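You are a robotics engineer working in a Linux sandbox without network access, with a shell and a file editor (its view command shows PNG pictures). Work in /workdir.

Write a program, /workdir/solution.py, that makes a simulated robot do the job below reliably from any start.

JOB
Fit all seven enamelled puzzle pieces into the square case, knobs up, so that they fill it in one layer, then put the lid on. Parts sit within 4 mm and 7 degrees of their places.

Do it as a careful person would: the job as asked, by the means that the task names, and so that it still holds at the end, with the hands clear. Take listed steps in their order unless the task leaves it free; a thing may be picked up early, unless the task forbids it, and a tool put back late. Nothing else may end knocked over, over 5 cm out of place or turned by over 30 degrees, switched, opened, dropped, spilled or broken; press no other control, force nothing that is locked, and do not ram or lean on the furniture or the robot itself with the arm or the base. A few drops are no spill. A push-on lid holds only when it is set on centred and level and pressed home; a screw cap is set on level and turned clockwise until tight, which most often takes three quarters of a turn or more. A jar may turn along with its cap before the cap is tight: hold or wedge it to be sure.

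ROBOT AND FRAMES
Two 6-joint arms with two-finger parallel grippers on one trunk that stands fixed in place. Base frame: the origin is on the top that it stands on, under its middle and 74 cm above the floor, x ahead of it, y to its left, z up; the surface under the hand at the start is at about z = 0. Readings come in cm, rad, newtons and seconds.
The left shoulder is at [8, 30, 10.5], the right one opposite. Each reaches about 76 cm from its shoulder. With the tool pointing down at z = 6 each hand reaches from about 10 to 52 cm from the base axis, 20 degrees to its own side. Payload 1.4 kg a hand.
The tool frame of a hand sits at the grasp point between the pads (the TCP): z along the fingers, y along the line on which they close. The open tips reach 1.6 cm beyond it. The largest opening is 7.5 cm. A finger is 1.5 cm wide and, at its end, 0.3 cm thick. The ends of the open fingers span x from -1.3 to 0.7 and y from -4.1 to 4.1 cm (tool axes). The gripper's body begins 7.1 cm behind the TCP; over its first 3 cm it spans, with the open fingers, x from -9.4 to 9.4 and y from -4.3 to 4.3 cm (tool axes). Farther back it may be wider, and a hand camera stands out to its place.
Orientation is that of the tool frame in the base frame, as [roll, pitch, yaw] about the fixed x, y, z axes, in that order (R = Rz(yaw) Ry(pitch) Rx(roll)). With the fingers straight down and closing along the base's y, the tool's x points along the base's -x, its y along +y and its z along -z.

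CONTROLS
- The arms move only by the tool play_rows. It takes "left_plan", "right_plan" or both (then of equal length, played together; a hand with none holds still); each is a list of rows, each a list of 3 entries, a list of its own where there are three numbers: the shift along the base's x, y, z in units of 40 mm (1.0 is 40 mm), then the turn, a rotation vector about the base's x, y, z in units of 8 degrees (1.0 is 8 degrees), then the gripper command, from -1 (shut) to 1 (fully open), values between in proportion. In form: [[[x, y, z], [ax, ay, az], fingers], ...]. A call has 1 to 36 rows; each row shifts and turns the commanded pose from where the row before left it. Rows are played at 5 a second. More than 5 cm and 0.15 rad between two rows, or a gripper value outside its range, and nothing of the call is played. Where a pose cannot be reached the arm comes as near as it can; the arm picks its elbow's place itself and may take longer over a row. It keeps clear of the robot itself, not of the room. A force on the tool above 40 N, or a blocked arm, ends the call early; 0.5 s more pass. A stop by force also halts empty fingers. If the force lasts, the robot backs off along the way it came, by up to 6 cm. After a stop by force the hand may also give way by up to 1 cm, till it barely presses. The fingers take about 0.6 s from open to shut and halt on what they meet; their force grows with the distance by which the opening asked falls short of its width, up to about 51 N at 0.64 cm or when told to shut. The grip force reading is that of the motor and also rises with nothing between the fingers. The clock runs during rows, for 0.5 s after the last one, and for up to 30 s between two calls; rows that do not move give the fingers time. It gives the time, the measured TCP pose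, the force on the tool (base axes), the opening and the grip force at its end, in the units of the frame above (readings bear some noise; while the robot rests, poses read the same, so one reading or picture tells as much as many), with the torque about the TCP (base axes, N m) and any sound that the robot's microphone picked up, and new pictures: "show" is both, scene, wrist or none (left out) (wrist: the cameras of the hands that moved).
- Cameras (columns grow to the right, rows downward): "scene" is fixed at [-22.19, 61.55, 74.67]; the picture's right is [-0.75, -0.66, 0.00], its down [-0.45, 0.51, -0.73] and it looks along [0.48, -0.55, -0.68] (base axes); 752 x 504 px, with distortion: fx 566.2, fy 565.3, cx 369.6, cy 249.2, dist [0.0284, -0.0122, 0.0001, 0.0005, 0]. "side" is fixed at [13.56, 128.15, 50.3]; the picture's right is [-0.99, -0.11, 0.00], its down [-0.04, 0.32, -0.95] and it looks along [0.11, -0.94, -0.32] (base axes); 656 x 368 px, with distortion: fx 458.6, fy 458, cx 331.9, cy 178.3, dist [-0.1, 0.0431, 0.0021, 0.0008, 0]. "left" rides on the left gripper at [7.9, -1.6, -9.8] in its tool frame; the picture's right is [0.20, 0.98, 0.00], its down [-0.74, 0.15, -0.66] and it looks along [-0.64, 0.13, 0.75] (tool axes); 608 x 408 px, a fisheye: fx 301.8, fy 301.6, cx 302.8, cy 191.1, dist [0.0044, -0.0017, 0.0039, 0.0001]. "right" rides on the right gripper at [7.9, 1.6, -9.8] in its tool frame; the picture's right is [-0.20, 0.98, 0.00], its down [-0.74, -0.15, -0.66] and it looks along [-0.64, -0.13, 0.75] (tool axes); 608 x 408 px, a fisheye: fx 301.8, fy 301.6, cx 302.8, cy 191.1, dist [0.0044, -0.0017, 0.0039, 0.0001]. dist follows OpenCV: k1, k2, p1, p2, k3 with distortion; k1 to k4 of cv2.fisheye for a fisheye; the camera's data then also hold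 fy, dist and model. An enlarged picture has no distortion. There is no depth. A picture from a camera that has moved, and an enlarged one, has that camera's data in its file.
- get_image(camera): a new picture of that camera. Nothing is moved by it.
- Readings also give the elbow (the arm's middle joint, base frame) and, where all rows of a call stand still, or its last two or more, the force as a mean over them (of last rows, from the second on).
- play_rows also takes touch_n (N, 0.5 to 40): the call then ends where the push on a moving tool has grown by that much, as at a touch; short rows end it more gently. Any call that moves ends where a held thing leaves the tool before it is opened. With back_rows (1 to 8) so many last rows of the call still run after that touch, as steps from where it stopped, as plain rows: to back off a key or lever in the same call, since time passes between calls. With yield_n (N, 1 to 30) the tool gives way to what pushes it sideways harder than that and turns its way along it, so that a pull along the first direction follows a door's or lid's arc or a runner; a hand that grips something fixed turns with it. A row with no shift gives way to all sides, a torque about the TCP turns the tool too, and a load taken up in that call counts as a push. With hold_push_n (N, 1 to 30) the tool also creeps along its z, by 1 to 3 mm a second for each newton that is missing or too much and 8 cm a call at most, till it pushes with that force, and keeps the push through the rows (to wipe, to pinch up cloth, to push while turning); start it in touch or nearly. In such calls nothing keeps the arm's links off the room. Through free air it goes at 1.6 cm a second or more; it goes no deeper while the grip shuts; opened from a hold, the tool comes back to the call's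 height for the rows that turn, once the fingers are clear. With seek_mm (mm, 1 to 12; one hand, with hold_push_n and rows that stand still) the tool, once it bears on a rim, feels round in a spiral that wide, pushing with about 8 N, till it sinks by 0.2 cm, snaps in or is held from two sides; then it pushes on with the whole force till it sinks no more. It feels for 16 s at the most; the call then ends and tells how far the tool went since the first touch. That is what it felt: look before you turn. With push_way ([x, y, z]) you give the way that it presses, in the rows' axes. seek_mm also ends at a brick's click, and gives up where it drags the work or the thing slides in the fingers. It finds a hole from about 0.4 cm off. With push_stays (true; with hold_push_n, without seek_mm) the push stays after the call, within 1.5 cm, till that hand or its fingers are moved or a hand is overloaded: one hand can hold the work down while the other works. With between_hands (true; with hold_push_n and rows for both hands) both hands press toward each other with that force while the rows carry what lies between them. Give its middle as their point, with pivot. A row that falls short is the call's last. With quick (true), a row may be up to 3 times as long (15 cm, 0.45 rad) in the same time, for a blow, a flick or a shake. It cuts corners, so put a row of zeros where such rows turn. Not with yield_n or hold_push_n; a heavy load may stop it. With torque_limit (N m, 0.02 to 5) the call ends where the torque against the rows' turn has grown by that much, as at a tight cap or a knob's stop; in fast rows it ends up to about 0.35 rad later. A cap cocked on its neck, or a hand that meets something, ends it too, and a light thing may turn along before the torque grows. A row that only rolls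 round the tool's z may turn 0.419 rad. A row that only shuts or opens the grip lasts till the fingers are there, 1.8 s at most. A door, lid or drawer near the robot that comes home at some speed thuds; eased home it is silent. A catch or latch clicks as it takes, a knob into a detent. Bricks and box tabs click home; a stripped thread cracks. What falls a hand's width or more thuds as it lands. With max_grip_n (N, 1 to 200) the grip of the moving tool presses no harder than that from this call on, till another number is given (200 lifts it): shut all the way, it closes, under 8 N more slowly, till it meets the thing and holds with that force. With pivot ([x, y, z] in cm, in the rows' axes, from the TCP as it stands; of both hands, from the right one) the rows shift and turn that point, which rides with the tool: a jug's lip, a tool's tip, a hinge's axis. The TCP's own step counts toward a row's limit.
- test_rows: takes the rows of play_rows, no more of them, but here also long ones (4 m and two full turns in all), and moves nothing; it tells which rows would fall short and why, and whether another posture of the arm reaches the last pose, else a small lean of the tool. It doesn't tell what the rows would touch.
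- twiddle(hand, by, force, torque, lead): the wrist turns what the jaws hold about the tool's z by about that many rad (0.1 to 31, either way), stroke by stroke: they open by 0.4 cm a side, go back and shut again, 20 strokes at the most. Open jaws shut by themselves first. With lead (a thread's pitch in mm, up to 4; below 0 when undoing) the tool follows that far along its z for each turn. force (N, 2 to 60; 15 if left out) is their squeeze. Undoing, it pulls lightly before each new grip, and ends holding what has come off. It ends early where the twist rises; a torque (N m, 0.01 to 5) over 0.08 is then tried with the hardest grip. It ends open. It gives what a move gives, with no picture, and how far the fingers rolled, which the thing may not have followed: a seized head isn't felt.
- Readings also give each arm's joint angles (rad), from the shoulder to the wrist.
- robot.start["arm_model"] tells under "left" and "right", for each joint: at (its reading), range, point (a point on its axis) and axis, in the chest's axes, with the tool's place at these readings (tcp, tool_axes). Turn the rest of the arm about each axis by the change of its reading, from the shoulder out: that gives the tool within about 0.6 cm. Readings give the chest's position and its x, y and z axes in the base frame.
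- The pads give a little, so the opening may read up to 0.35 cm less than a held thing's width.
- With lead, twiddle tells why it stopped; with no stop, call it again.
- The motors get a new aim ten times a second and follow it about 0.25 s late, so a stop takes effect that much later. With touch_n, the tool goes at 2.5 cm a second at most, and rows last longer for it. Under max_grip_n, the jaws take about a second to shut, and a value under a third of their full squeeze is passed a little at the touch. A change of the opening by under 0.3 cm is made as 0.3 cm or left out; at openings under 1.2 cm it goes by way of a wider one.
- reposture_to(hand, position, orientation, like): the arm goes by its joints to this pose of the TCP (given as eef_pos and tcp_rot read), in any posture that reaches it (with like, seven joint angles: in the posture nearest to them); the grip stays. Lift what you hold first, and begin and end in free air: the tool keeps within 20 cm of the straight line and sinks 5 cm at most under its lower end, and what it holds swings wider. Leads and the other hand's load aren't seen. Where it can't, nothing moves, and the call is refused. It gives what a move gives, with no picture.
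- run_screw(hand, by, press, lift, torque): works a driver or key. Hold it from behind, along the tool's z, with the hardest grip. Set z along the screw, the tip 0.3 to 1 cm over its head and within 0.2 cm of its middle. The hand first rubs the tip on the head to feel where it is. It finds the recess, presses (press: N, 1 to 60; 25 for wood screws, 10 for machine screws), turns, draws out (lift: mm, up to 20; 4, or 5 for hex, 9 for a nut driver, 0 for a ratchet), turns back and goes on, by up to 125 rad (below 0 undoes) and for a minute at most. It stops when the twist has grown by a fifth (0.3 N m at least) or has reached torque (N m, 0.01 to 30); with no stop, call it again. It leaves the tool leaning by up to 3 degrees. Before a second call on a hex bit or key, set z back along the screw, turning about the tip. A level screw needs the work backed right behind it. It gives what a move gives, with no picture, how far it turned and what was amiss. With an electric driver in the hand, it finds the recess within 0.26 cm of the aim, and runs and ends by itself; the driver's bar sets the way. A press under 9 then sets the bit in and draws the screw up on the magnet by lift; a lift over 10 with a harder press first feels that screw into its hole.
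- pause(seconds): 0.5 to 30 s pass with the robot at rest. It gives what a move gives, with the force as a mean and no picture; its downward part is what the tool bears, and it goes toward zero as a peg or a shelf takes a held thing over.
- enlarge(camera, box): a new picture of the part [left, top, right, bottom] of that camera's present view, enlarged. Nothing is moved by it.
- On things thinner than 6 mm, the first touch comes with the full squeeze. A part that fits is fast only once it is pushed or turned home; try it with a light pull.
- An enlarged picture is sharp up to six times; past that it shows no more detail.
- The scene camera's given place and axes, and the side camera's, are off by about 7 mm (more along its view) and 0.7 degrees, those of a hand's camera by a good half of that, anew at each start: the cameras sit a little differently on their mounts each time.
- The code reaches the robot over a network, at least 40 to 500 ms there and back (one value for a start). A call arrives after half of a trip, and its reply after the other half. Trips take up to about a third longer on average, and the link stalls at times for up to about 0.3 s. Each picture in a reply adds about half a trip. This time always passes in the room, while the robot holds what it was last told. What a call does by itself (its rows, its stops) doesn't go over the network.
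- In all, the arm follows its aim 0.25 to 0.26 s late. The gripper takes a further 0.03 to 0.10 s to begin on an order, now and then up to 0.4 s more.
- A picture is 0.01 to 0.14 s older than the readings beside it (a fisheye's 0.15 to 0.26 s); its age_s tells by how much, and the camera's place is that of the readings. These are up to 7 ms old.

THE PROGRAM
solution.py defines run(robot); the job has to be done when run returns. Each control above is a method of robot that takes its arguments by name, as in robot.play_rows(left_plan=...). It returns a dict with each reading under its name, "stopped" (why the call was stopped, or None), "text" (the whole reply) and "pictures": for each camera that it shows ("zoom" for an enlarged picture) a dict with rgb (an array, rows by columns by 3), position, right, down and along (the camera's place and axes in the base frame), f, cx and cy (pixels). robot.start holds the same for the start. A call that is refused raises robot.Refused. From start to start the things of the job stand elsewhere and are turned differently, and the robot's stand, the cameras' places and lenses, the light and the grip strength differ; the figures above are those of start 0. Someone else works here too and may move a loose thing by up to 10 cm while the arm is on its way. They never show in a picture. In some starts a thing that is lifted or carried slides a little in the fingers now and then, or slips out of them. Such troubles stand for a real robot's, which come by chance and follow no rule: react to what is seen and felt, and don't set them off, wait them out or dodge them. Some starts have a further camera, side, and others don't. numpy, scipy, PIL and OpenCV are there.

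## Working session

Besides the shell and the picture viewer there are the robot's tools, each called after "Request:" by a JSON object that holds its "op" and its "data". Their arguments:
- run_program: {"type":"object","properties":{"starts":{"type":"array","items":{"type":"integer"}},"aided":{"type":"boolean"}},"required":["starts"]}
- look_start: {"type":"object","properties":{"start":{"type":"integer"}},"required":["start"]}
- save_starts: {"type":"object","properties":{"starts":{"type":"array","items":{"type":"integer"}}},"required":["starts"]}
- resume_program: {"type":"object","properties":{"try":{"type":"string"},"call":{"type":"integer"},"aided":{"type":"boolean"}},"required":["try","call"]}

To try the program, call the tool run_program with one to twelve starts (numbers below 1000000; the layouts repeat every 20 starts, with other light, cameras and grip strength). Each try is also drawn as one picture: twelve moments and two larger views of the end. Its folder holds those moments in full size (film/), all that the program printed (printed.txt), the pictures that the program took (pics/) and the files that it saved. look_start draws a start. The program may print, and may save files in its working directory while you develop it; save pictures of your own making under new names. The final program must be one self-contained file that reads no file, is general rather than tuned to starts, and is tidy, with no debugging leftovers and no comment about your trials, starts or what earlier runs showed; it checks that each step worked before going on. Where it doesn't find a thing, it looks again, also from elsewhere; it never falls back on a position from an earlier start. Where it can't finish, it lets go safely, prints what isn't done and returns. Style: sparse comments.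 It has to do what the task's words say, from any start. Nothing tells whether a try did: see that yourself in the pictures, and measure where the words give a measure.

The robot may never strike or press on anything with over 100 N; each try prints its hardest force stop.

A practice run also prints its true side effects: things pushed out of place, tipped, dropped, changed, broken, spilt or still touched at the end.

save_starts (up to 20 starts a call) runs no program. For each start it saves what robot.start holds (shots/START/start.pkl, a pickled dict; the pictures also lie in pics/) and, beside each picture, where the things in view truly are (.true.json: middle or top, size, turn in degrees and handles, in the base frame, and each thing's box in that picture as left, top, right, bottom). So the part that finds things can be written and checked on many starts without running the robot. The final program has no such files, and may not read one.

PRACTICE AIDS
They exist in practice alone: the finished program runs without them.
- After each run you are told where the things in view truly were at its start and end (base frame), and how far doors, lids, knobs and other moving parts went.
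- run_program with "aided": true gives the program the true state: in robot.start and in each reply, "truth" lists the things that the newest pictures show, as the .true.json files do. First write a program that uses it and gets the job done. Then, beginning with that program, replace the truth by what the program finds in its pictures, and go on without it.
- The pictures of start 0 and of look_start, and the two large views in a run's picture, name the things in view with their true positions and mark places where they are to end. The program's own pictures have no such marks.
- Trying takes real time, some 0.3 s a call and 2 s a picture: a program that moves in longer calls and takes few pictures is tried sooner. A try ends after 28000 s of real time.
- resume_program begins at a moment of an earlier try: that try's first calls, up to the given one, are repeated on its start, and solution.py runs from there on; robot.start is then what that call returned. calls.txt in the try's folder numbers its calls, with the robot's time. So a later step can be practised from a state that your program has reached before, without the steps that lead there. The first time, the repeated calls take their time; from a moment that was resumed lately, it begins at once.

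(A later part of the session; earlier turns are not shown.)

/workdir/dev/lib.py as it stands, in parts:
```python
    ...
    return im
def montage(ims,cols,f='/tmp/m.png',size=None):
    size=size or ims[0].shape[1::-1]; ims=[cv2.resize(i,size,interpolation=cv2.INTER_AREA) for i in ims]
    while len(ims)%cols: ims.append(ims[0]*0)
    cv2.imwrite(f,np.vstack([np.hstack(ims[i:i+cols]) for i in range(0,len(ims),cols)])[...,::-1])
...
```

```bash
cd /workdir; sed -n 1255,1783p solution.py
```

```text
def offset_from(model, slot, place):
    """Shift and turn of the place from the slot."""
    return np.abs(min((unpose(inv(T) @ place) for T in variants(model, slot)), key=lambda d: abs(d[5])))


# ----------------------------------------------------------------- the job

# Joint angles of the left arm; those of the right are their mirror image.
PARKED = np.array([0, -0.4, 0.9, 1.4, 0, 0])
SURVEY = np.array([(0.3, -0.1, 1.7, 1.3, -0.9, -1.4), (0.1, -0.4, 1.5, 1.4, 0, -1.2), (-0.3, -0.1, 1.7, 1.1, 0.9, 1.9),
                   (-0.7, -0.45, 1.6, 1.4, -0.1, -1.9), (-0.1, -0.2, 1.3, 1.4, 0, -1.5), (0, -0.3, 1.5, 1.4, 0, 0),
                   (0, 0.3, 1.3, 1.4, -0.5, -1.6), (-0.3, 0.4, 1.2, 1.4, 0.6, 1.7)])
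# How far a thing may shift and turn in the fingers, along the hand's axes: when it slides, and otherwise.
SLIDING, STEADY = (0.5, 0.1, 0.5, 0.015, 0.1, 0.1), (0.1, 0.1, 0.1, 0.01, 0.015, 0.015)
# How far a piece may seem off its place: at first, and when setting it in anew does not help.
STRICT, TOLERANCE = 0.25, 0.4
# How often the same setback may come before the job is given up.
PATIENCE = 9


class Watcher:
    """Finds the things and keeps their poses up to date."""

    def __init__(self, robot):
        self.world = World()
        self.case, self.lid = self.world.case, self.world.lid
        self.arms = [Arm(robot, side, self.world, slice(18 * i, 18 * i + 18)) for i, side in enumerate(SHOULDER)]
        self.fixed = [Eye(robot, name) for name in ("scene", "side") if name in robot.start["pictures"]]
        self.active = self.slots = None
        self.glints = []

    def use(self, arm):
        """Folds the other arm up, out of the way."""
        for other in self.arms:
            parked = PARKED * MIRROR[other.name]
            if other is not arm and np.abs(other.q - parked).max() > 0.1:
                other.travel(parked)
        self.active = arm

    def inside(self, thing):
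        return self.world.seated() if thing is self.case else []

    def locate(self, picture, thing, guess):
        inside = self.inside(thing)
        parts = alone(thing.model) + [(piece.model, piece.place) for piece in inside]
        return locate(picture, parts, guess, self.world.solids(thing, *inside))

    def track(self, picture, thing, partly=False):
        """Measures a thing anew where it is expected; False if it is not seen there."""
        found = self.locate(picture, thing, self.world.guess(picture.eye, thing))
        seen = found.good or partly and found.quality > 0.33 and self.world.expects(picture.eye, thing, found)
        if seen:
            self.world.absorb(picture.eye, thing, found)
        return seen

    def register(self, picture, model, found):
        """Books a fit to the known thing that it shows, or else to a missing one. The far cameras only give leads."""
        eye = picture.eye
        if eye in self.arms and model in PIECES:
            found = unmirrored(picture, model, found, self.world.solids())
        if eye in self.fixed:
            ray = found.pose[:3, 3] - eye.camera[:3, 3]
            found.pose = pose(ray * (model.thickness + FLOOR / 2 - found.pose[2, 3]) / ray[2]) @ found.pose

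        def distance(thing):
            return np.inf if thing.pose is None else norm(step(thing.pose, found.pose)[:3])

        kin = [thing for thing in self.world.things if thing.model is model]
        for thing in sorted(kin, key=lambda thing: (not thing.sure, distance(thing))):
            if thing.pose is not None and not self.inside(thing):
                found.turn_to(model, thing.pose)
            if eye in self.fixed:
                if not thing.sure and not thing.lead:
                    thing.pose, thing.lead = found.pose, True
                if distance(thing) < 4:
                    return
            elif thing.place is not None or thing is eye.held:
                if distance(thing) < 1.3:
                    return
            elif not thing.sure or distance(thing) < 1.5 or self.world.expects(eye, thing, found):
                return self.world.absorb(eye, thing, found)

    def examine_frame(self, eye, T):
        close = eye.zoom(T[:3, 3] + 2 * UP, 13)
        found = self.locate(close, self.lid, Guess(lifted(T, 3.2)))
        if found.good:
            return self.register(close, LID, found)
        turns = variants(CASE, T) if self.inside(self.case) else [T]
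        fits = [self.locate(close, self.case, Guess(turned)) for turned in turns]
        found = max(fits, key=lambda f: (f.good, f.matched))
        if found.good:
            self.register(close, CASE, found)

    def search(self, eye):
        """Looks for missing things in all that the eye sees from where it is."""
        picture = eye.look()
        for thing in self.world.others(*self.world.seated(), eye.held) if eye in self.arms else []:
            if picture.shows(apply(thing.pose, thing.model.corners)).mean() > 0.7:
                self.track(picture, thing)
        for lead in Overview(picture).frames([thing.hull() for thing in self.world.others()]):
            if not (self.case.sure and self.lid.sure):
                self.examine_frame(eye, eye.camera @ lead)
        walls = self.case.solids() if self.case.sure else []
        for lead in Overview(picture).blobs([thing.hull() for thing in self.world.others(self.case)] + walls):
            spot = (eye.camera @ lead)[:3, 3]
            if self.unexplained(spot):
                close = eye.zoom(spot, 8)
                for model, found in identify(close, spot, PIECES):
                    self.register(close, model, found)
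                self.glints.append((Silhouette(close, spot, self.world.solids()).brass(2.2), spot))

    def unexplained(self, spot):
        """Whether a missing piece could lie at the spot."""
        taken = any(outside(thing.hull(), spot) < 0.3 for thing in self.world.others(self.case))
        return not taken and not all(piece.sure for piece in self.world.pieces)

    def from_above(self, spot, radius, count, slant=0):
        """Takes a camera over the spot from one side after another, with a held thing out of its view."""
        arms = [arm for arm in self.arms if arm.held] or self.arms
        aside = arms[0].held.model.radius + 3 if arms[0].held else 0
        back = pose([0.35 * radius + slant, aside, -6 - 0.4 * radius])
        H = flat(*spot[:2], PIECE_TOP, 0) @ spin(TURNS) @ LEANED @ back
        costs = {arm: strain(arm, H, 0) + LEAN_COST + 0.5 * (arm is not self.active) for arm in arms}
        for _ in range(count):
            arm = min(arms, key=lambda arm: costs[arm].min())
            best = costs[arm].argmin()
            if np.isinf(costs[arm][best]):
                return
            for cost in costs.values():
                cost += 2 * np.exp(2 * (np.cos(TURNS - TURNS[best]) - 1))
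            self.use(arm)
            if not arm.held:
                arm.fingers = 1.0
            arm.hover(H[best])
            yield arm

    def follow_leads(self):
        """Looks closely where missing things were last seen, also on top of other things."""
        for thing in self.world.things:
            if not thing.lead:
                continue
            model, (x, y) = thing.model, thing.pose[:2, 3]
            for arm in self.from_above((x, y), model.radius, 3):
                picture = arm.look()
                found = self.locate(picture, thing, Guess(thing.pose))
                if found.good:
                    self.register(picture, model, found)
                if not thing.sure:
                    self.search(arm)
                for height in () if thing is self.case else (0.8, 3.3):
                    spot = np.array([x, y, height + model.thickness])
                    if not thing.sure:
                        picture = arm.zoom(spot, model.radius + 4)
                        for _, found in identify(picture, spot, [model], 5):
                            self.register(picture, model, found)
                if thing.sure:
                    break
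            thing.lead = False
        self.follow_glints()

    def follow_glints(self):
        """Looks from all sides at bare brass, which may be a piece that has tumbled."""
        glints, self.glints, visited = sorted(self.glints, key=lambda glint: -glint[0]), [], []
        for area, spot in glints:
            if area < 2 or not self.unexplained(spot) or any(norm(spot - other) < 4 for other in visited):
                continue
            visited.append(spot)
            views = [Silhouette(arm.look(), spot, self.world.solids()) for arm in self.from_above(spot, 6, 4, 4)]
            if len(views) > 1:
                fits = {piece: posture_in(views, piece.model, spot) for piece in self.world.pieces if not piece.sure}
                piece = max(fits, key=lambda piece: fits[piece][0])
                _, share, T = fits[piece]
                if share > 0.25 and self.unexplained(T[:3, 3]):
                    self.world.anchor(piece, T)
                    piece.views = views

    def survey(self):
        """Looks over the table from more and more places until every thing is found."""
        self.glints = []
        self.follow_leads()
        for i, posture in enumerate(SURVEY):
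            if self.world.missing() and i in ((0, 4) if self.slots else (3, 6)):
                self.use(self.active if self.active.held else None)
                for eye in self.fixed:
                    self.search(eye)
                self.follow_leads()
            for arm in sorted(self.arms, key=lambda arm: (bool(arm.held), arm is not self.active)):
                if not self.world.missing() and (self.slots or i > 1):
                    return
                self.use(arm)
                arm.travel(posture * MIRROR[arm.name])
                self.search(arm)
        self.follow_glints()
        for piece in self.world.seated() if not self.case.sure else []:
            self.world.doubt(piece)
        if self.world.missing():
            raise Setback("not found: " + ", ".join(thing.model.name for thing in self.world.missing()))

    def measure_case(self, picture, partly=False):
        if not self.track(picture, self.case, partly):
            self.world.doubt(self.case)
            raise Setback("the case is not seen where it stood")
        return picture

    def measure_seated(self, picture, piece):
        """1 if the piece is seen lying in its slot, -1 if not, 0 if the picture shows too little of it."""
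        model, solids, slot = piece.model, self.world.solids(piece), self.slots[piece.slot][1]
        if picture.shows(apply(piece.pose, model.points[model.telling]), solids).mean() < 0.6:
            return 0
        free = fit(picture, alone(model), Guess(piece.pose, (0.5, 0.5, 0.7, 0.15, 0.15, 0.1)), solids)
        level = fit(picture, alone(model), Guess(piece.pose, (1, 1, 0.002, 0.0005, 0.0005, 0.1)), solids)
        rise = np.abs(apply(inv(piece.pose) @ free.pose, at_height(model.outline, 0))[:, 2]).max()
        off = offset_from(model, slot, inv(self.case.pose) @ level.pose)
        allowed = min(STRICT + 0.04 * (piece.insertions - 1), TOLERANCE)
        if free.quality < 0.3 or rise > 0.6 or norm(off[:2]) > allowed or off[5] > 0.1:
            return -1
        if free.good:
            self.world.seat(piece, piece.slot, level.pose)
        return int(free.good)

    def inspect(self, votes, needed):
        """Looks at seated pieces from above until the views agree; any not seen in its slot has to be found anew."""
        def open_cases():
            return [piece for piece in votes if -3 < votes[piece] < needed]

        for arm in self.from_above(self.case.pose[:3, 3], CASE.radius, 5 if open_cases() else 0):
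            picture = self.measure_case(arm.zoom(self.case.pose[:3, 3], CASE.radius))
            for piece in open_cases():
                votes[piece] += self.measure_seated(picture, piece)
            if not open_cases():
                break
        for piece in votes:
            if votes[piece] < 1:
                self.world.doubt(piece)
        if self.world.missing():
            raise Setback(f"the {self.world.missing()[0].model.name} is not seen in its slot")

    def check_seated(self, arm, suspects):
        """Measures the case and the pieces in it; looks closer at the suspects and any that seem out of place."""
        picture = self.measure_case(arm.look())
        votes = {piece: self.measure_seated(picture, piece) for piece in self.world.seated()}
        self.inspect({piece: vote for piece, vote in votes.items() if vote < 0 or piece in suspects}, 1)

    def measure_hold(self, arm):
        """Measures how the held thing sits in the fingers; False if the picture does not show it."""
        thing = arm.held
        picture = arm.zoom(thing.pose[:3, 3], thing.model.radius + 0.5)
        found = locate(picture, alone(thing.model), Guess(thing.pose, SLIDING, arm.hand))
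        # The fingertips leave the thing hardly any room to slide upward.
        if (inv(thing.pose) @ found.pose)[2, 3] > 0.5:
            found = fit(picture, alone(thing.model), Guess(thing.pose, STEADY, arm.hand))
        miss, steady = unpose(inv(thing.pose) @ found.pose), Guess(thing.pose, STEADY, arm.hand).info
        blend = np.linalg.solve(found.info + steady, found.info @ miss)
        slid = miss @ steady @ blend > 12
        if found.good:
            arm.carry(thing, found.pose if slid else thing.pose @ pose(blend[:3], blend[3:]))
        return found.good or found.quality > 0.35 and not slid


class Job(Watcher):
    def __init__(self, robot):
        super().__init__(robot)
        self.troubles = Setback, robot.Refused, np.linalg.LinAlgError
        self.deliveries, self.setbacks = 0, Counter()
        self.inspected = self.closed = False

    def pick(self, plan):
        arm, thing = plan.arm, plan.thing
        model, planned = thing.model, thing.pose

        def above(height):
            return pose(height * thing.pose[:3, 2]) @ grasp_poses(thing.pose)[0][plan.grasp]

        thing.tried.append((arm, plan.grasp))
        self.use(arm)
        arm.fingers = (2 * model.knob_radius + OPENING) / 3.75 - 1
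        arm.travel(arm.joints_for(above(5.5), SLACK))
        for height in (model.top + 0.5, None):
            if not self.track(arm.zoom(thing.pose[:3, 3], model.radius + 1), thing):
                self.world.doubt(thing)
                raise Setback(f"the {model.name} is not seen where it lay")
            if norm(step(planned, thing.pose) * [1, 1, 1, 10, 10, 6]) > 1.5:
                thing.tried.pop()
                return
            if height:
                arm.steer(above(height), 0.2, 2)
        arm.steer(above(model.top + 0.3), 0.15, 2)
        for height in (1.2, 0.5, 0):
            arm.steer(above(height), 0, 1)
        arm.steer(above(0), 0.1, 2)
        self.deliveries = 0
        arm.grip(thing, GRASPS[plan.grasp[1]], 2 * model.knob_radius)
        self.measure_hold(arm)

    def pick_tumbled(self, piece):
        """Takes a piece that lies on its edge or upside down by its two faces."""
        arm, pad, roll, opening = plan_face_grasp(self.world, self.arms, piece)

        def short_of(distance):
            return piece.pose @ pad @ spin(roll, 0) @ PAD @ pose(-distance * UP)

        self.use(arm)
        arm.fingers = opening / 3.75 - 1
        arm.travel(arm.joints_for(short_of(5), SLACK))
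        view = Silhouette(arm.look(), piece.pose[:3, 3], self.world.solids(piece))
        _, share, T = polish([view], piece.model, piece.pose, (0.1, 0.1, 0, 0, 0, 0.01))
        if share > 0.2 and 0 < len(piece.views) < 6:
            piece.views.append(view)
            better = posture_in(piece.views, piece.model, piece.pose[:3, 3])[2]
            if norm(offset_from(piece.model, piece.pose, better)[3:]) > 0.25:
                return self.world.anchor(piece, better)
        if share > 0.2:
            piece.pose = T
        arm.steer(short_of(3.5), 0.2, 3)
        for distance in (2.2, 1.2, 0.5, 0):
            arm.steer(short_of(distance), 0, 1)
        arm.steer(short_of(0), 0.15, 1)
        arm.grip(piece, pad @ PAD, piece.model.thickness)

    def lay_flat(self, arm, goal):
        """Rests the low edge of a piece held by its faces on a free spot, leaning well back, and lets it down."""
        piece, model = arm.held, arm.held.model
        spots, onward = staging(self.world, self.arms, piece, goal)
        H = variants(model, spots[:, None]).reshape(-1, 4, 4) @ inv(arm.hold) @ spin(0.7 * np.sign(arm.hold[1, 2]), 0)
        points = np.concatenate([*finger_corners(FACE_OPENING), apply(arm.hold, model.corners)])
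        H = lifted(H, FLOOR + 0.5 - apply(H[0], points)[:, 2].min())
        away, solids = pose(-3.5 * unit(H[:, :3, 2] * [1, 1, 0]) + 0.3 * UP), self.world.solids(piece)
        cost = strain(arm, H, 5, SLACK) + strain(arm, away @ H, 5) + crowding(away @ H, WRIST)
        cost += onward.repeat(model.symmetry) + [10 * (not clear(T, FACE_OPENING, solids)) for T in away @ H]
        best = cost.argmin()
        arm.hover(lifted(H[best], 4))
        arm.steer(H[best], 0.3, 2)
        arm.lower(lifted(H[best], -2.8), 0.4)
        arm.ease()
        arm.held = None
        self.world.doubt(piece)
        arm.open_to(FACE_OPENING)
        arm.follow([arm.joints_for(away[best] @ arm.hand)], pace=0.7)
        piece.pose = spots[best // model.symmetry]
        arm.rise(5)

    def hand_for(self, arm, place):
        """The hand pose that puts the held thing at a place in the case's frame."""
        return self.case.pose @ place @ inv(arm.hold)

    def off(self, thing, place):
        """How far the thing's corners are from where they would be at the place, in the case's axes."""
        corners = at_height(thing.model.outline, 0)
        return apply(inv(self.case.pose) @ thing.pose, corners) - apply(place, corners)

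    def align(self, arm, place, tolerance):
        """Steers by sight until the held thing hangs at the place."""
        for _ in range(3):
            arm.steer(self.hand_for(arm, place), 0.11, 3)
            seen = self.measure_hold(arm)
            if arm.held is not self.lid:
                self.measure_case(arm.look(), partly=True)
            off = norm(self.off(arm.held, place) * [1, 1, 0.3], axis=1).max()
            if seen and off < tolerance:
                break
        if not seen or off > 3 * tolerance:
            raise Setback(f"the {arm.held.model.name} is not seen hanging over its place")

    def release(self, arm):
        arm.ease()
        thing, arm.held = arm.held, None
        self.world.anchor(thing, thing.pose)
        arm.open_to(2 * thing.model.knob_radius + 1.2)

    def insert(self, arm, slot, goal):
        piece, model, depth = arm.held, arm.held.model, RIM - FLOOR
        toward_camera = unit((goal @ inv(arm.hold))[:3, 0] * [1, 1, 0])
        arm.hover(self.hand_for(arm, pose(3 * toward_camera) @ flat(0, 0, PIECE_TOP + 4.6, yaw_of(goal))))
        seated = self.world.seated()
        self.check_seated(arm, seated if self.deliveries > 1 else [])
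        final = roomiest(model, pose(goal[:3, 3] * [SPREAD - 1, SPREAD - 1, 0]) @ goal, seated, 0.03, 0.12)[0]
        entry, play = roomiest(model, final, seated, 0.25, 0.4)
        if play < 0.02 and self.deliveries > 2:
            worst = min(seated, key=lambda other: play_round(model, goal, [other]))
            self.world.doubt(worst)
            raise Setback(f"the {worst.model.name} leaves no room")
        # The camera judges depth least well, so later attempts aim a little nearer to it or farther from it.
        entry = pose(toward_camera * (0, 0, 0.15, -0.15)[self.deliveries - 1]) @ entry
        arm.travel(arm.joints_for(self.hand_for(arm, lifted(entry, depth + 1.1))))
        self.align(arm, lifted(entry, depth + 1.1), 0.3)
        free = arm.lower(self.hand_for(arm, lifted(entry, depth + 0.4))) < 0.3
        if free:
            arm.steer(self.hand_for(arm, lifted(entry, depth + 0.35)), 0.1, 3)
            free = arm.lower(self.hand_for(arm, lifted(entry, 0.9))) < 0.3
        self.world.nudged(self.case)
        if free:
            arm.steer(self.hand_for(arm, lifted(final, 0.8)), 0.15, 1)
            arm.lower(self.hand_for(arm, lifted(final, -0.6)), 0.5)
        self.measure_hold(arm)
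        if self.off(piece, final)[:, 2].max() > 0.9:
            arm.rise(depth + 1.3 - self.off(piece, final)[:, 2].mean())
            raise Setback(f"the {model.name} does not go into its slot")
        self.release(arm)
        self.world.seat(piece, slot, piece.pose)
        piece.insertions += 1
        arm.rise()
        self.check_seated(arm, [piece])

    def set_down(self, arm, goal):
        """Stands the held thing on a free spot, board or table, from which it can be taken to the goal."""
        thing = arm.held
        if arm.by_faces():
            return self.lay_flat(arm, goal)
        spots, onward = staging(self.world, self.arms, thing, goal)
        H = spots @ inv(arm.hold)
        H = H[(strain(arm, H, 1, 0).clip(max=30) + onward).argmin()]
        arm.travel(arm.joints_for(lifted(H, 1.0)))
        arm.lower(lifted(H, -1.5), 0.5)
        self.release(arm)
        arm.rise()
        if not self.track(arm.zoom(thing.pose[:3, 3], thing.model.radius + 1), thing):
            self.world.doubt(thing)

    def lid_is_home(self, goal):
        off = self.off(self.lid, goal)
        return off[:, 2].max() < 0.5 and norm(off.mean(0)[:2]) < 1

    def put_lid_on(self, arm, goal):
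        """The held lid hides the case, so the case is measured from either side of it first."""
        hover = lifted(goal, 3.2)
        aside = unit(self.hand_for(arm, hover)[:3, 1] * [1, 1, 0])
        aside *= np.sign(aside @ (arm.hand - self.case.pose)[:3, 3])
        for distance in (14, 9, -9):
            arm.hover(pose(distance * aside) @ self.hand_for(arm, hover))
            self.measure_hold(arm)
            self.measure_case(arm.look(), partly=distance < 14)
        arm.hover(self.hand_for(arm, hover))
        for shift in np.r_[np.zeros((1, 2)), circle(0.3, 6)[[0, 3, 1, 4, 2, 5]]]:
            aim = pose([*shift, 0]) @ goal
            self.align(arm, lifted(aim, 1.5), 0.2)
            arm.lower(self.hand_for(arm, lifted(aim, -0.8)), 1.5)
            self.measure_hold(arm)
            if self.lid_is_home(goal):
                break
            arm.rise(1.4)
        else:
            raise Setback("the lid does not go down over the case's lip")
        self.release(arm)
        arm.rise()
        if not self.track(arm.look(), self.lid):
            self.world.doubt(self.lid)
        self.closed = self.lid.sure and self.lid_is_home(goal)

    def destination(self, thing):
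        """The slot of a piece, and its place or the lid's in the case's frame."""
        if thing is self.lid:
            return None, pose(LID_TOP * UP)
        taken = [piece.slot for piece in self.world.pieces]
        return next((i, T) for i, (model, T) in enumerate(self.slots) if model is thing.model and i not in taken)

    def fetch(self):
        """Picks the next thing, or else what lies in its way."""
        loose = self.world.loose()
        first = min(loose, key=lambda piece: self.destination(piece)[0], default=self.lid)
        alike = [thing for thing in loose + [self.lid] if thing.model is first.model]
        things = self.world.lying_on(self.case)[:1] or alike
        things = [thing for thing in things if not self.world.lying_on(thing)] or self.world.lying_on(things[0])[:1]
        if things[0].tumbled():
            return self.pick_tumbled(things[0])
        things = [thing for thing in things if not thing.tumbled()]
        plan = plan_pick(self.world, self.arms, things, self.case.pose @ self.destination(things[0])[1])
        self.pick(plan)

    def deliver(self, arm):
        """Takes the held thing to the case or, where the hold or the case does not allow that, sets it down."""
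        self.use(arm)
        thing = arm.held
        slot, place = self.destination(thing)
        places = variants(thing.model, place)
        costs = strain(arm, self.hand_for(arm, places), 2.4, -0.01)
        ready = not self.world.lying_on(self.case, thing) and (thing is not self.lid or self.inspected)
        firm = not arm.by_faces() and abs(apply(arm.hold, UP[None])[0, 0] + 0.2) < thing.model.knob_radius
        self.deliveries += 1
        if not (ready and firm) or np.isinf(costs.min()) or self.deliveries > 4:
            self.set_down(arm, self.case.pose @ place)
        elif thing is self.lid:
            self.put_lid_on(arm, places[costs.argmin()])
        else:
            self.inspected = False
            self.insert(arm, slot, places[costs.argmin()])

    def advance(self):
        """Does the next thing that is still to be done."""
        if self.world.missing():
            self.survey()
        self.slots = self.slots or choose_pattern(self.world, self.arms)
        holding = [arm for arm in self.arms if arm.held]
        if holding:
            self.deliver(holding[0])
        elif self.world.loose() or self.inspected or self.world.lying_on(self.case):
            self.fetch()
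        else:
            self.inspect(dict.fromkeys(self.world.pieces, 0), 2)
            self.inspected = True

    def withdraw(self):
        for arm in self.arms:
            if arm.held:
                self.set_down(arm, arm.held.pose)
        self.use(None)

    def attempt(self, action):
        try:
            action()
        except self.troubles as setback:
            print(f"Setback: {setback}.")
            self.setbacks[str(setback)] += 1
            return False
        return True

    def work(self):
        for _ in range(100):
            self.attempt(self.advance)
            if self.closed or max(self.setbacks.values(), default=0) > PATIENCE:
                break
        if not any(self.attempt(self.withdraw) for _ in range(4)):
            print("Not done: the hands could not be withdrawn.")
        for piece in self.world.loose():
            print(f"Not done: a {piece.model.name} is not in its place.")
        print("Done: all pieces are in the case and the lid is on." if self.closed else "Not done: the lid is not on.")


def run(robot):
    Job(robot).work()
```

View /workdir/runs/047_start345/film.png

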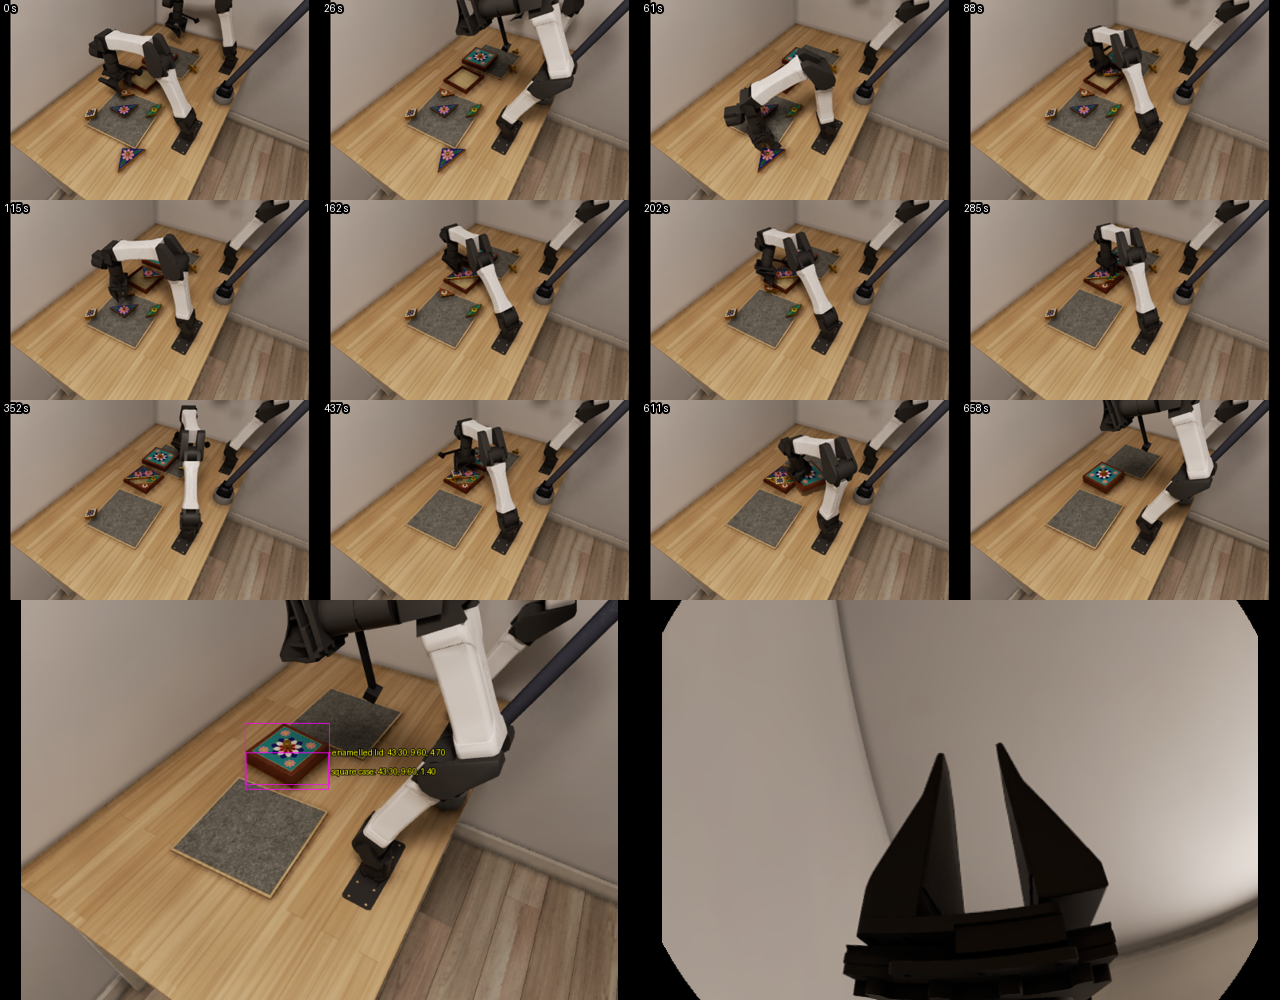

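```bash
cd /workdir; grep -n "not in the fingers" -B14 -A6 solution.py | head -90; ls runs/047_start345/pics | grep png | tr '\n' ' '; echo; sed -n '120,175p' runs/047_start345/calls.txt | tr '\n' ';'; grep -n "def show" -A16 dev/lib.py
```

```text
805-        self.world.arm_moved(self, np.abs(q - self.q))
806-        self.q, self.width = q, reply[self.name + "_width"]
807-        self.refresh()
808-
809-    def play(self, steps, rest=2):
810-        """Plays shifts and turns of the commanded pose, then rests for some rows."""
811-        rows = [[(d[:3] / 4).tolist(), (np.degrees(d[3:]) / 8).tolist(), self.fingers]
812-                for d in list(steps) + [np.zeros(6)] * rest]
813-        for first in range(0, len(rows), 36):
814-            reply = self.robot.play_rows(**{self.name + "_plan": rows[first:first + 36]})
815-            self.read(reply)
816-            if self.held and abs(self.width - self.held_width) > 0.5:
817-                lost, self.held = self.held, None
818-                self.world.doubt(lost)
819:                raise Setback(f"the {lost.model.name} is not in the fingers")
820-            if reply["stopped"] or "out of reach" in reply["text"]:
821-                self.shunned.append(self.aim)
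822-                raise Setback(f"the {self.name} arm was stopped: {reply['stopped'] or 'out of reach'}")
823-
824-    def follow(self, path, pace=3.0):
825-        """Moves through the path's joint angles, by about pace cm a row at most; slower the straighter the elbow."""
000_left.png 000_right.png 000_scene.png 000_side.png 004_left.png 005_zoom.png 006_zoom.png 007_zoom.png 008_zoom.png 009_zoom.png 015_right.png 016_zoom.png 019_right.png 020_zoom.png 024_left.png 025_zoom.png 027_zoom.png 028_zoom.png 029_zoom.png 033_zoom.png 036_zoom.png 045_zoom.png 048_left.png 053_zoom.png 054_left.png 072_zoom.png 077_left.png 080_zoom.png 082_zoom.png 091_zoom.png 093_left.png 098_zoom.png 099_left.png 114_zoom.png 119_left.png 121_zoom.png 124_zoom.png 133_zoom.png 136_left.png 137_left.png 139_zoom.png 141_zoom.png 143_zoom.png 152_zoom.png 155_left.png 158_zoom.png 159_left.png 175_zoom.png 179_left.png 181_zoom.png 185_zoom.png 192_zoom.png 195_left.png 199_zoom.png 200_left.png 218_zoom.png 223_left.png 225_zoom.png 227_zoom.png 236_zoom.png 239_left.png 240_left.png 242_zoom.png 244_zoom.png 246_left.png 247_left.png 248_zoom.png 251_zoom.png 254_zoom.png 261_zoom.png 264_left.png 268_zoom.png 269_left.png 285_zoom.png 289_left.png 292_zoom.png 294_zoom.png 301_zoom.png 305_left.png 308_zoom.png 309_left.png 326_zoom.png 330_left.png 333_zoom.png 336_zoom.png 343_zoom.png 345_right.png 351_zoom.png 352_right.png 354_zoom.png 355_right.png 377_zoom.png 381_right.png 384_zoom.png 387_zoom.png 389_zoom.png 391_zoom.png 394_left.png 400_left.png 404_left.png 405_left.png 407_left.png 408_left.png 410_left.png 411_left.png 416_left.png 429_left.png 433_left.png 
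120 206.6 s play_rows;121 208.2 s play_rows;122 210.1 s play_rows;123 212.1 s play_rows;124 212.5 s enlarge;125 215.6 s play_rows;126 216.0 s get_image;127 219.1 s play_rows;128 220.7 s play_rows;129 221.1 s enlarge;130 222.1 s get_image;131 223.8 s play_rows;132 225.1 s play_rows;133 226.5 s play_rows;134 227.8 s play_rows;135 229.2 s play_rows;136 230.5 s play_rows;137 231.8 s play_rows;138 233.1 s play_rows;139 234.7 s play_rows;140 236.0 s play_rows;141 237.3 s play_rows;142 238.7 s play_rows;143 240.0 s play_rows;144 240.5 s enlarge;145 242.5 s play_rows;146 244.4 s play_rows;147 246.4 s play_rows;148 246.8 s get_image;149 251.4 s play_rows;150 251.9 s enlarge;151 254.3 s play_rows;152 255.9 s play_rows;153 256.3 s enlarge;154 258.1 s play_rows;155 259.7 s play_rows;156 261.2 s play_rows;157 262.7 s play_rows;158 264.6 s play_rows;159 266.4 s play_rows;160 266.8 s enlarge;161 270.6 s play_rows;162 271.0 s get_image;163 273.8 s play_rows;164 275.3 s play_rows;165 276.8 s play_rows;166 277.2 s enlarge;167 278.0 s get_image;168 279.7 s play_rows;169 281.0 s play_rows;170 282.3 s play_rows;171 283.7 s play_rows;172 285.1 s play_rows;173 286.5 s play_rows;174 287.9 s play_rows;175 289.2 s play_rows;33:def show(run,idx,cols=3,size=(500,336)):
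34-    L=loadlog(run); ims=[]
35-    for i in idx:
36-        l=L[i]; p=logpic(l); im=draw(p,[(MODEL[n],T,(0,255,0) if sure else (255,0,255)) for n,T,sure,pl in l['things'] if T is not None])
37-        if l['hand'] is not None:
38-            for c in finger_corners(l['width']):
39-                for uv in p.project(apply(l['hand'],c[:8])): cv2.circle(im,tuple(uv.round().astype(int).clip(-999,2000)),2,(0,255,255),-1)
40-        k=min(size[0]/im.shape[1],size[1]/im.shape[0]); im=cv2.resize(im,None,fx=k,fy=k,interpolation=cv2.INTER_AREA)
41-        o=np.zeros((size[1],size[0],3),np.uint8); o[:im.shape[0],:im.shape[1]]=im[:size[1],:size[0]]; cv2.putText(o,str(i),(4,16),0,.6,(255,255,0),2); ims.append(o)
42-    montage(ims,cols)
```

```bash
cd /workdir; python - <<'E'
import cv2, numpy as np, glob
def sheet(run,names,out,cols=4,size=(400,280)):
    ims=[]
    for n in names:
        im=cv2.imread(glob.glob(f'runs/{run}/pics/{n:03d}_*.png')[0]); k=min(size[0]/im.shape[1],size[1]/im.shape[0]); im=cv2.resize(im,None,fx=k,fy=k,interpolation=cv2.INTER_AREA)
        o=np.zeros((size[1],size[0],3),np.uint8); o[:im.shape[0],:im.shape[1]]=im[:size[1],:size[0]]; cv2.putText(o,str(n),(4,18),0,.6,(0,255,255),2); ims.append(o)
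    while len(ims)%cols: ims.append(0*ims[0])
    cv2.imwrite(out,np.vstack([np.hstack(ims[i:i+cols]) for i in range(0,len(ims),cols)]))
sheet('047_start345',[124,133,136,137,139,141,236,239,240,242,244,246,247,248,251,261],'/tmp/m.png')
E
```

```text
(no output)
```

View /tmp/m.png

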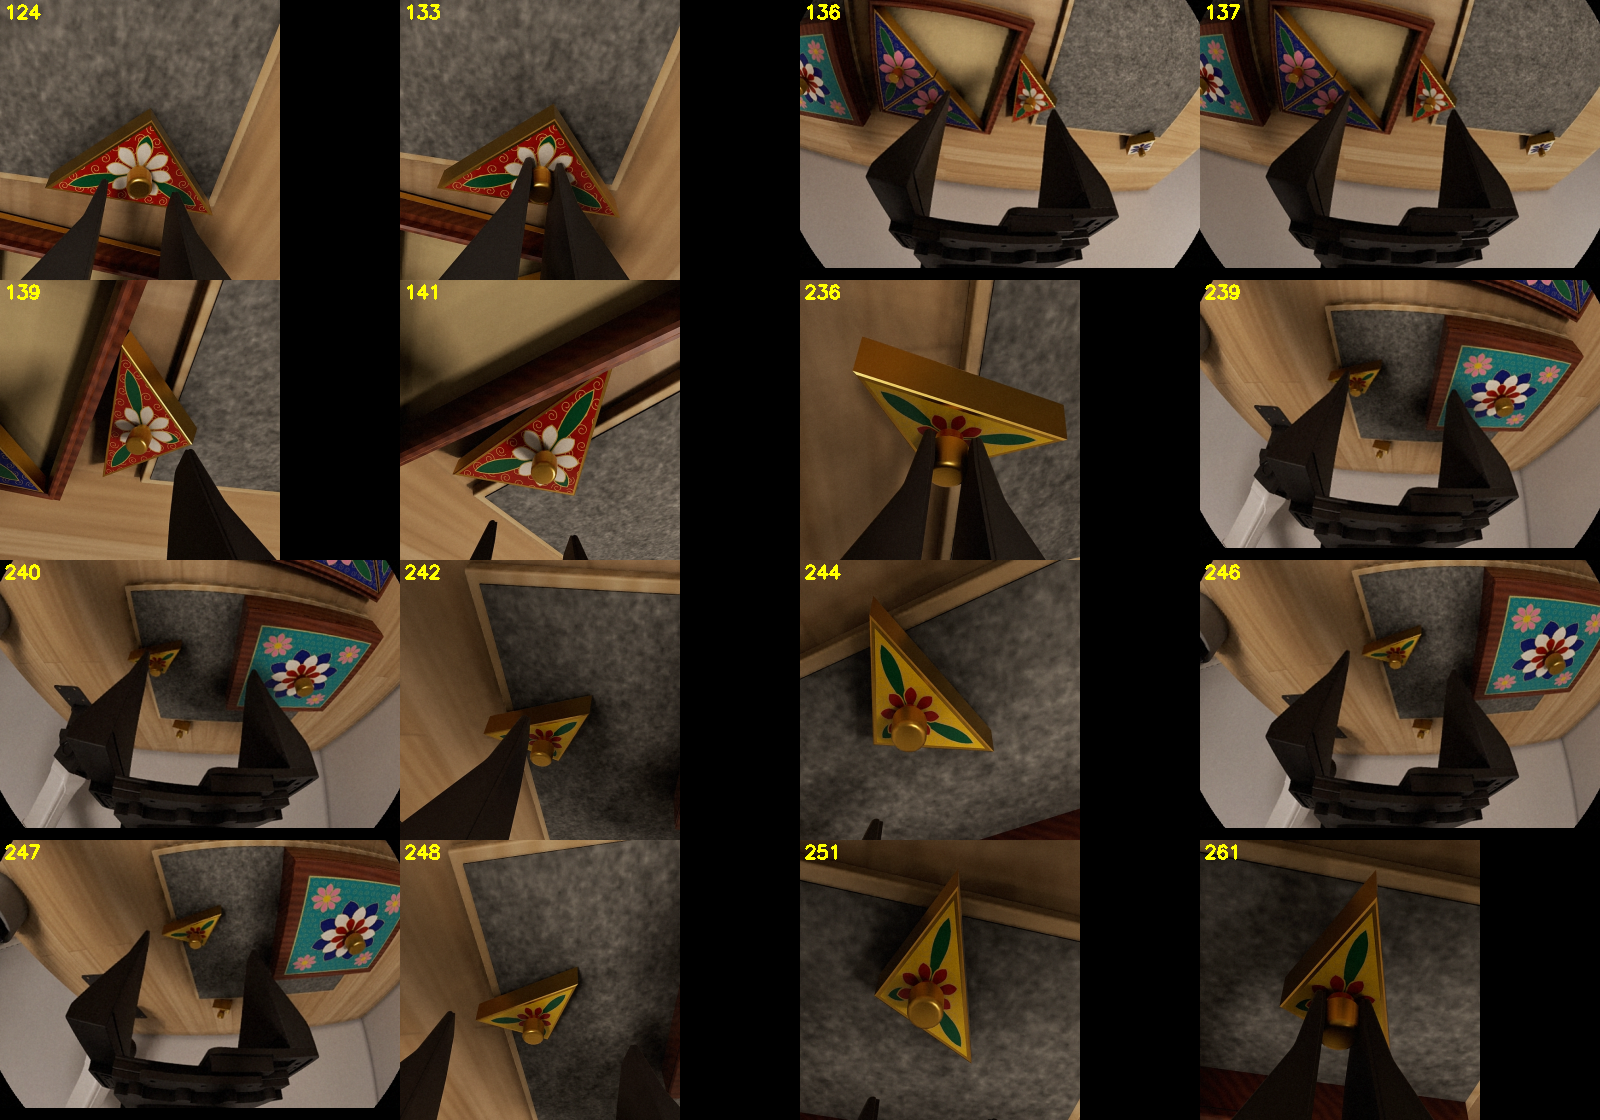

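```bash
cd /workdir; cmp solution.py runs/047_start351/solution.py && cmp solution.py runs/046_start332/solution.py && echo same; grep -nE "^\s*#|  # " solution.py; grep -nE "import|truth|open\(|imwrite|imread|np\.(load|save)" solution.py; ls runs/046_start334/pics | grep png | tr '\n' ' '; python - <<'E'
import cv2, numpy as np, glob
fs=sorted(glob.glob('runs/046_start334/pics/*.png'))
fs=[f for f in fs if 195<=int(f.split('/')[-1][:3])<=300][:24]
size=(320,230); cols=5; ims=[]
for f in fs:
    im=cv2.imread(f); k=min(size[0]/im.shape[1],size[1]/im.shape[0]); im=cv2.resize(im,None,fx=k,fy=k,interpolation=cv2.INTER_AREA)
    o=np.zeros((size[1],size[0],3),np.uint8); o[:im.shape[0],:im.shape[1]]=im[:size[1],:size[0]]; cv2.putText(o,f.split('/')[-1][:3],(4,18),0,.6,(0,255,255),2); ims.append(o)
while len(ims)%cols: ims.append(0*ims[0])
cv2.imwrite('/tmp/m.png',np.vstack([np.hstack(ims[i:i+cols]) for i in range(0,len(ims),cols)]))
E
```

```text
same
16:# ---------------------------------------------------------------- geometry
123:# -------------------------------------------------------------- kinematics
128:# The elbow, the third joint, is kept well short of straight.
186:# ------------------------------------------------------------------ models
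284:        # Brass mirrors its surroundings, so only the tint tells it from the enamel.
399:# ------------------------------------------------------------------ vision
678:        # The knob alone tells the top from the underside, so it counts twice where it stands out.
731:# -------------------------------------------------------- cameras and arms
733:# How far the joints keep from their limits on long moves.
929:# ------------------------------------------------------------------- world
1080:# ---------------------------------------------------------------- planning
1085:# The first pieces go close to the walls, which leaves the play to the last ones.
1088:# A grasp is a turn about the knob and a lean about the line on which the fingers close.
1097:# The arms' bases and the pole between them, and how far the gripper's body and camera keep from each.
1260:# ----------------------------------------------------------------- the job
1262:# Joint angles of the left arm; those of the right are their mirror image.
1267:# How far a thing may shift and turn in the fingers, along the hand's axes: when it slides, and otherwise.
1269:# How far a piece may seem off its place: at first, and when setting it in anew does not help.
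1271:# How often the same setback may come before the job is given up.
1503:        # The fingertips leave the thing hardly any room to slide upward.
1636:        # The camera judges depth least well, so later attempts aim a little nearer to it or farther from it.
6:import itertools
7:from collections import Counter, namedtuple
9:import cv2
10:import numpy as np
11:from numpy.linalg import inv, norm
12:from scipy.optimize import linear_sum_assignment
13:from scipy.spatial import ConvexHull
14:from scipy.spatial.transform import Rotation
000_left.png 000_right.png 000_scene.png 000_side.png 004_left.png 005_zoom.png 006_zoom.png 007_zoom.png 008_zoom.png 014_right.png 015_zoom.png 016_zoom.png 019_right.png 020_zoom.png 021_zoom.png 022_zoom.png 026_left.png 027_zoom.png 028_zoom.png 032_zoom.png 035_zoom.png 038_zoom.png 040_zoom.png 050_zoom.png 053_left.png 056_zoom.png 057_left.png 061_zoom.png 062_left.png 080_zoom.png 085_left.png 088_zoom.png 091_zoom.png 099_zoom.png 102_left.png 104_zoom.png 105_left.png 120_zoom.png 124_left.png 127_zoom.png 129_zoom.png 137_zoom.png 140_left.png 144_zoom.png 145_left.png 162_zoom.png 166_left.png 169_zoom.png 172_zoom.png 180_zoom.png 182_left.png 186_zoom.png 187_left.png 204_zoom.png 208_left.png 212_zoom.png 215_zoom.png 217_zoom.png 221_zoom.png 227_zoom.png 229_right.png 234_zoom.png 235_right.png 251_zoom.png 255_right.png 259_zoom.png 261_zoom.png 267_zoom.png 269_left.png 272_zoom.png 273_left.png 290_zoom.png 294_left.png 297_zoom.png 299_zoom.png 307_zoom.png 309_right.png 312_zoom.png 313_right.png 328_zoom.png 332_right.png 334_zoom.png 337_zoom.png 339_right.png 341_zoom.png 344_zoom.png 351_zoom.png 353_right.png 357_zoom.png 358_right.png 362_zoom.png 363_right.png 378_zoom.png 382_right.png 384_zoom.png 386_zoom.png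 389_zoom.png 391_right.png 393_right.png 399_right.png 401_right.png 402_right.png 404_right.png 405_right.png 407_right.png 408_right.png 412_right.png 425_right.png 429_right.png 
```

View /tmp/m.png

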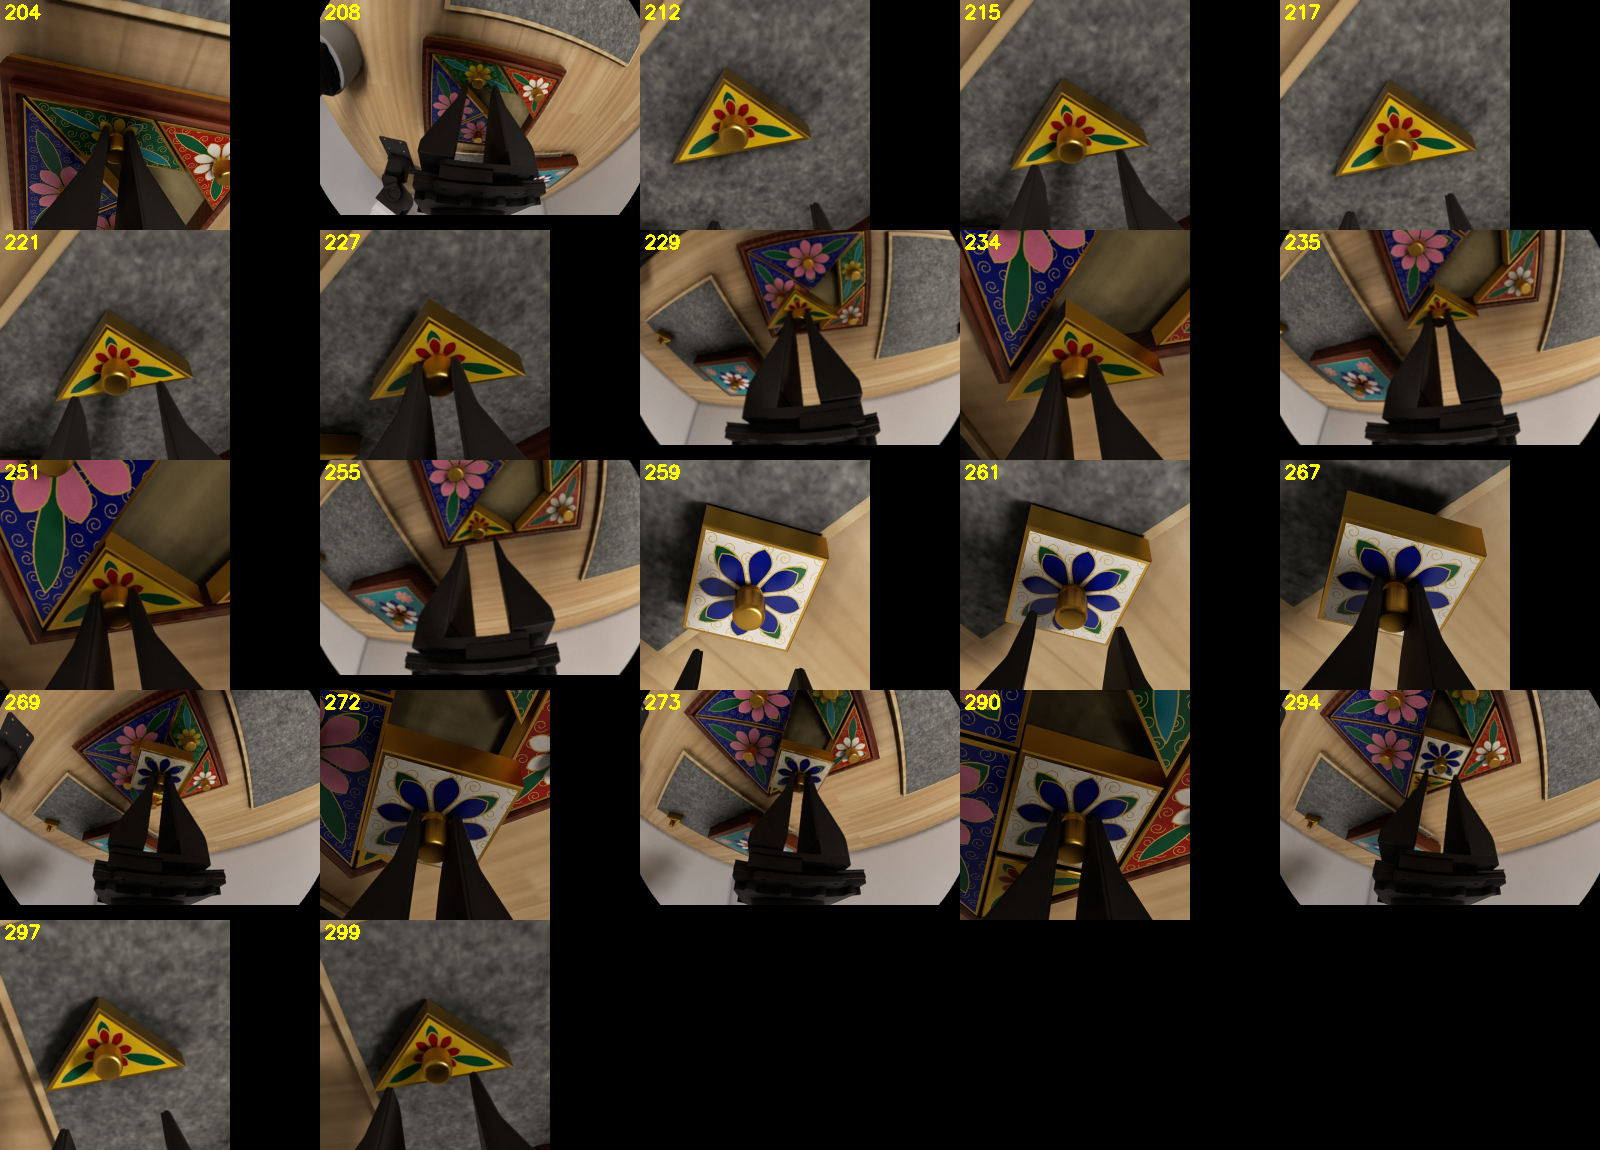

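```bash
cd /workdir; python - <<'E'
import cv2, numpy as np, glob
fs=sorted(glob.glob('runs/046_start334/pics/*.png'))
fs=[f for f in fs if int(f.split('/')[-1][:3]) in (332,334,337,341,351,353,357,378,382,384,386,429)]
size=(380,280); cols=4; ims=[]
for f in fs:
    im=cv2.imread(f); k=min(size[0]/im.shape[1],size[1]/im.shape[0]); im=cv2.resize(im,None,fx=k,fy=k,interpolation=cv2.INTER_AREA)
    o=np.zeros((size[1],size[0],3),np.uint8); o[:im.shape[0],:im.shape[1]]=im[:size[1],:size[0]]; cv2.putText(o,f.split('/')[-1][:3],(4,18),0,.6,(0,255,255),2); ims.append(o)
cv2.imwrite('/tmp/m.png',np.vstack([np.hstack(ims[i:i+cols]) for i in range(0,len(ims),cols)]))
E
```

```text
(no output)
```

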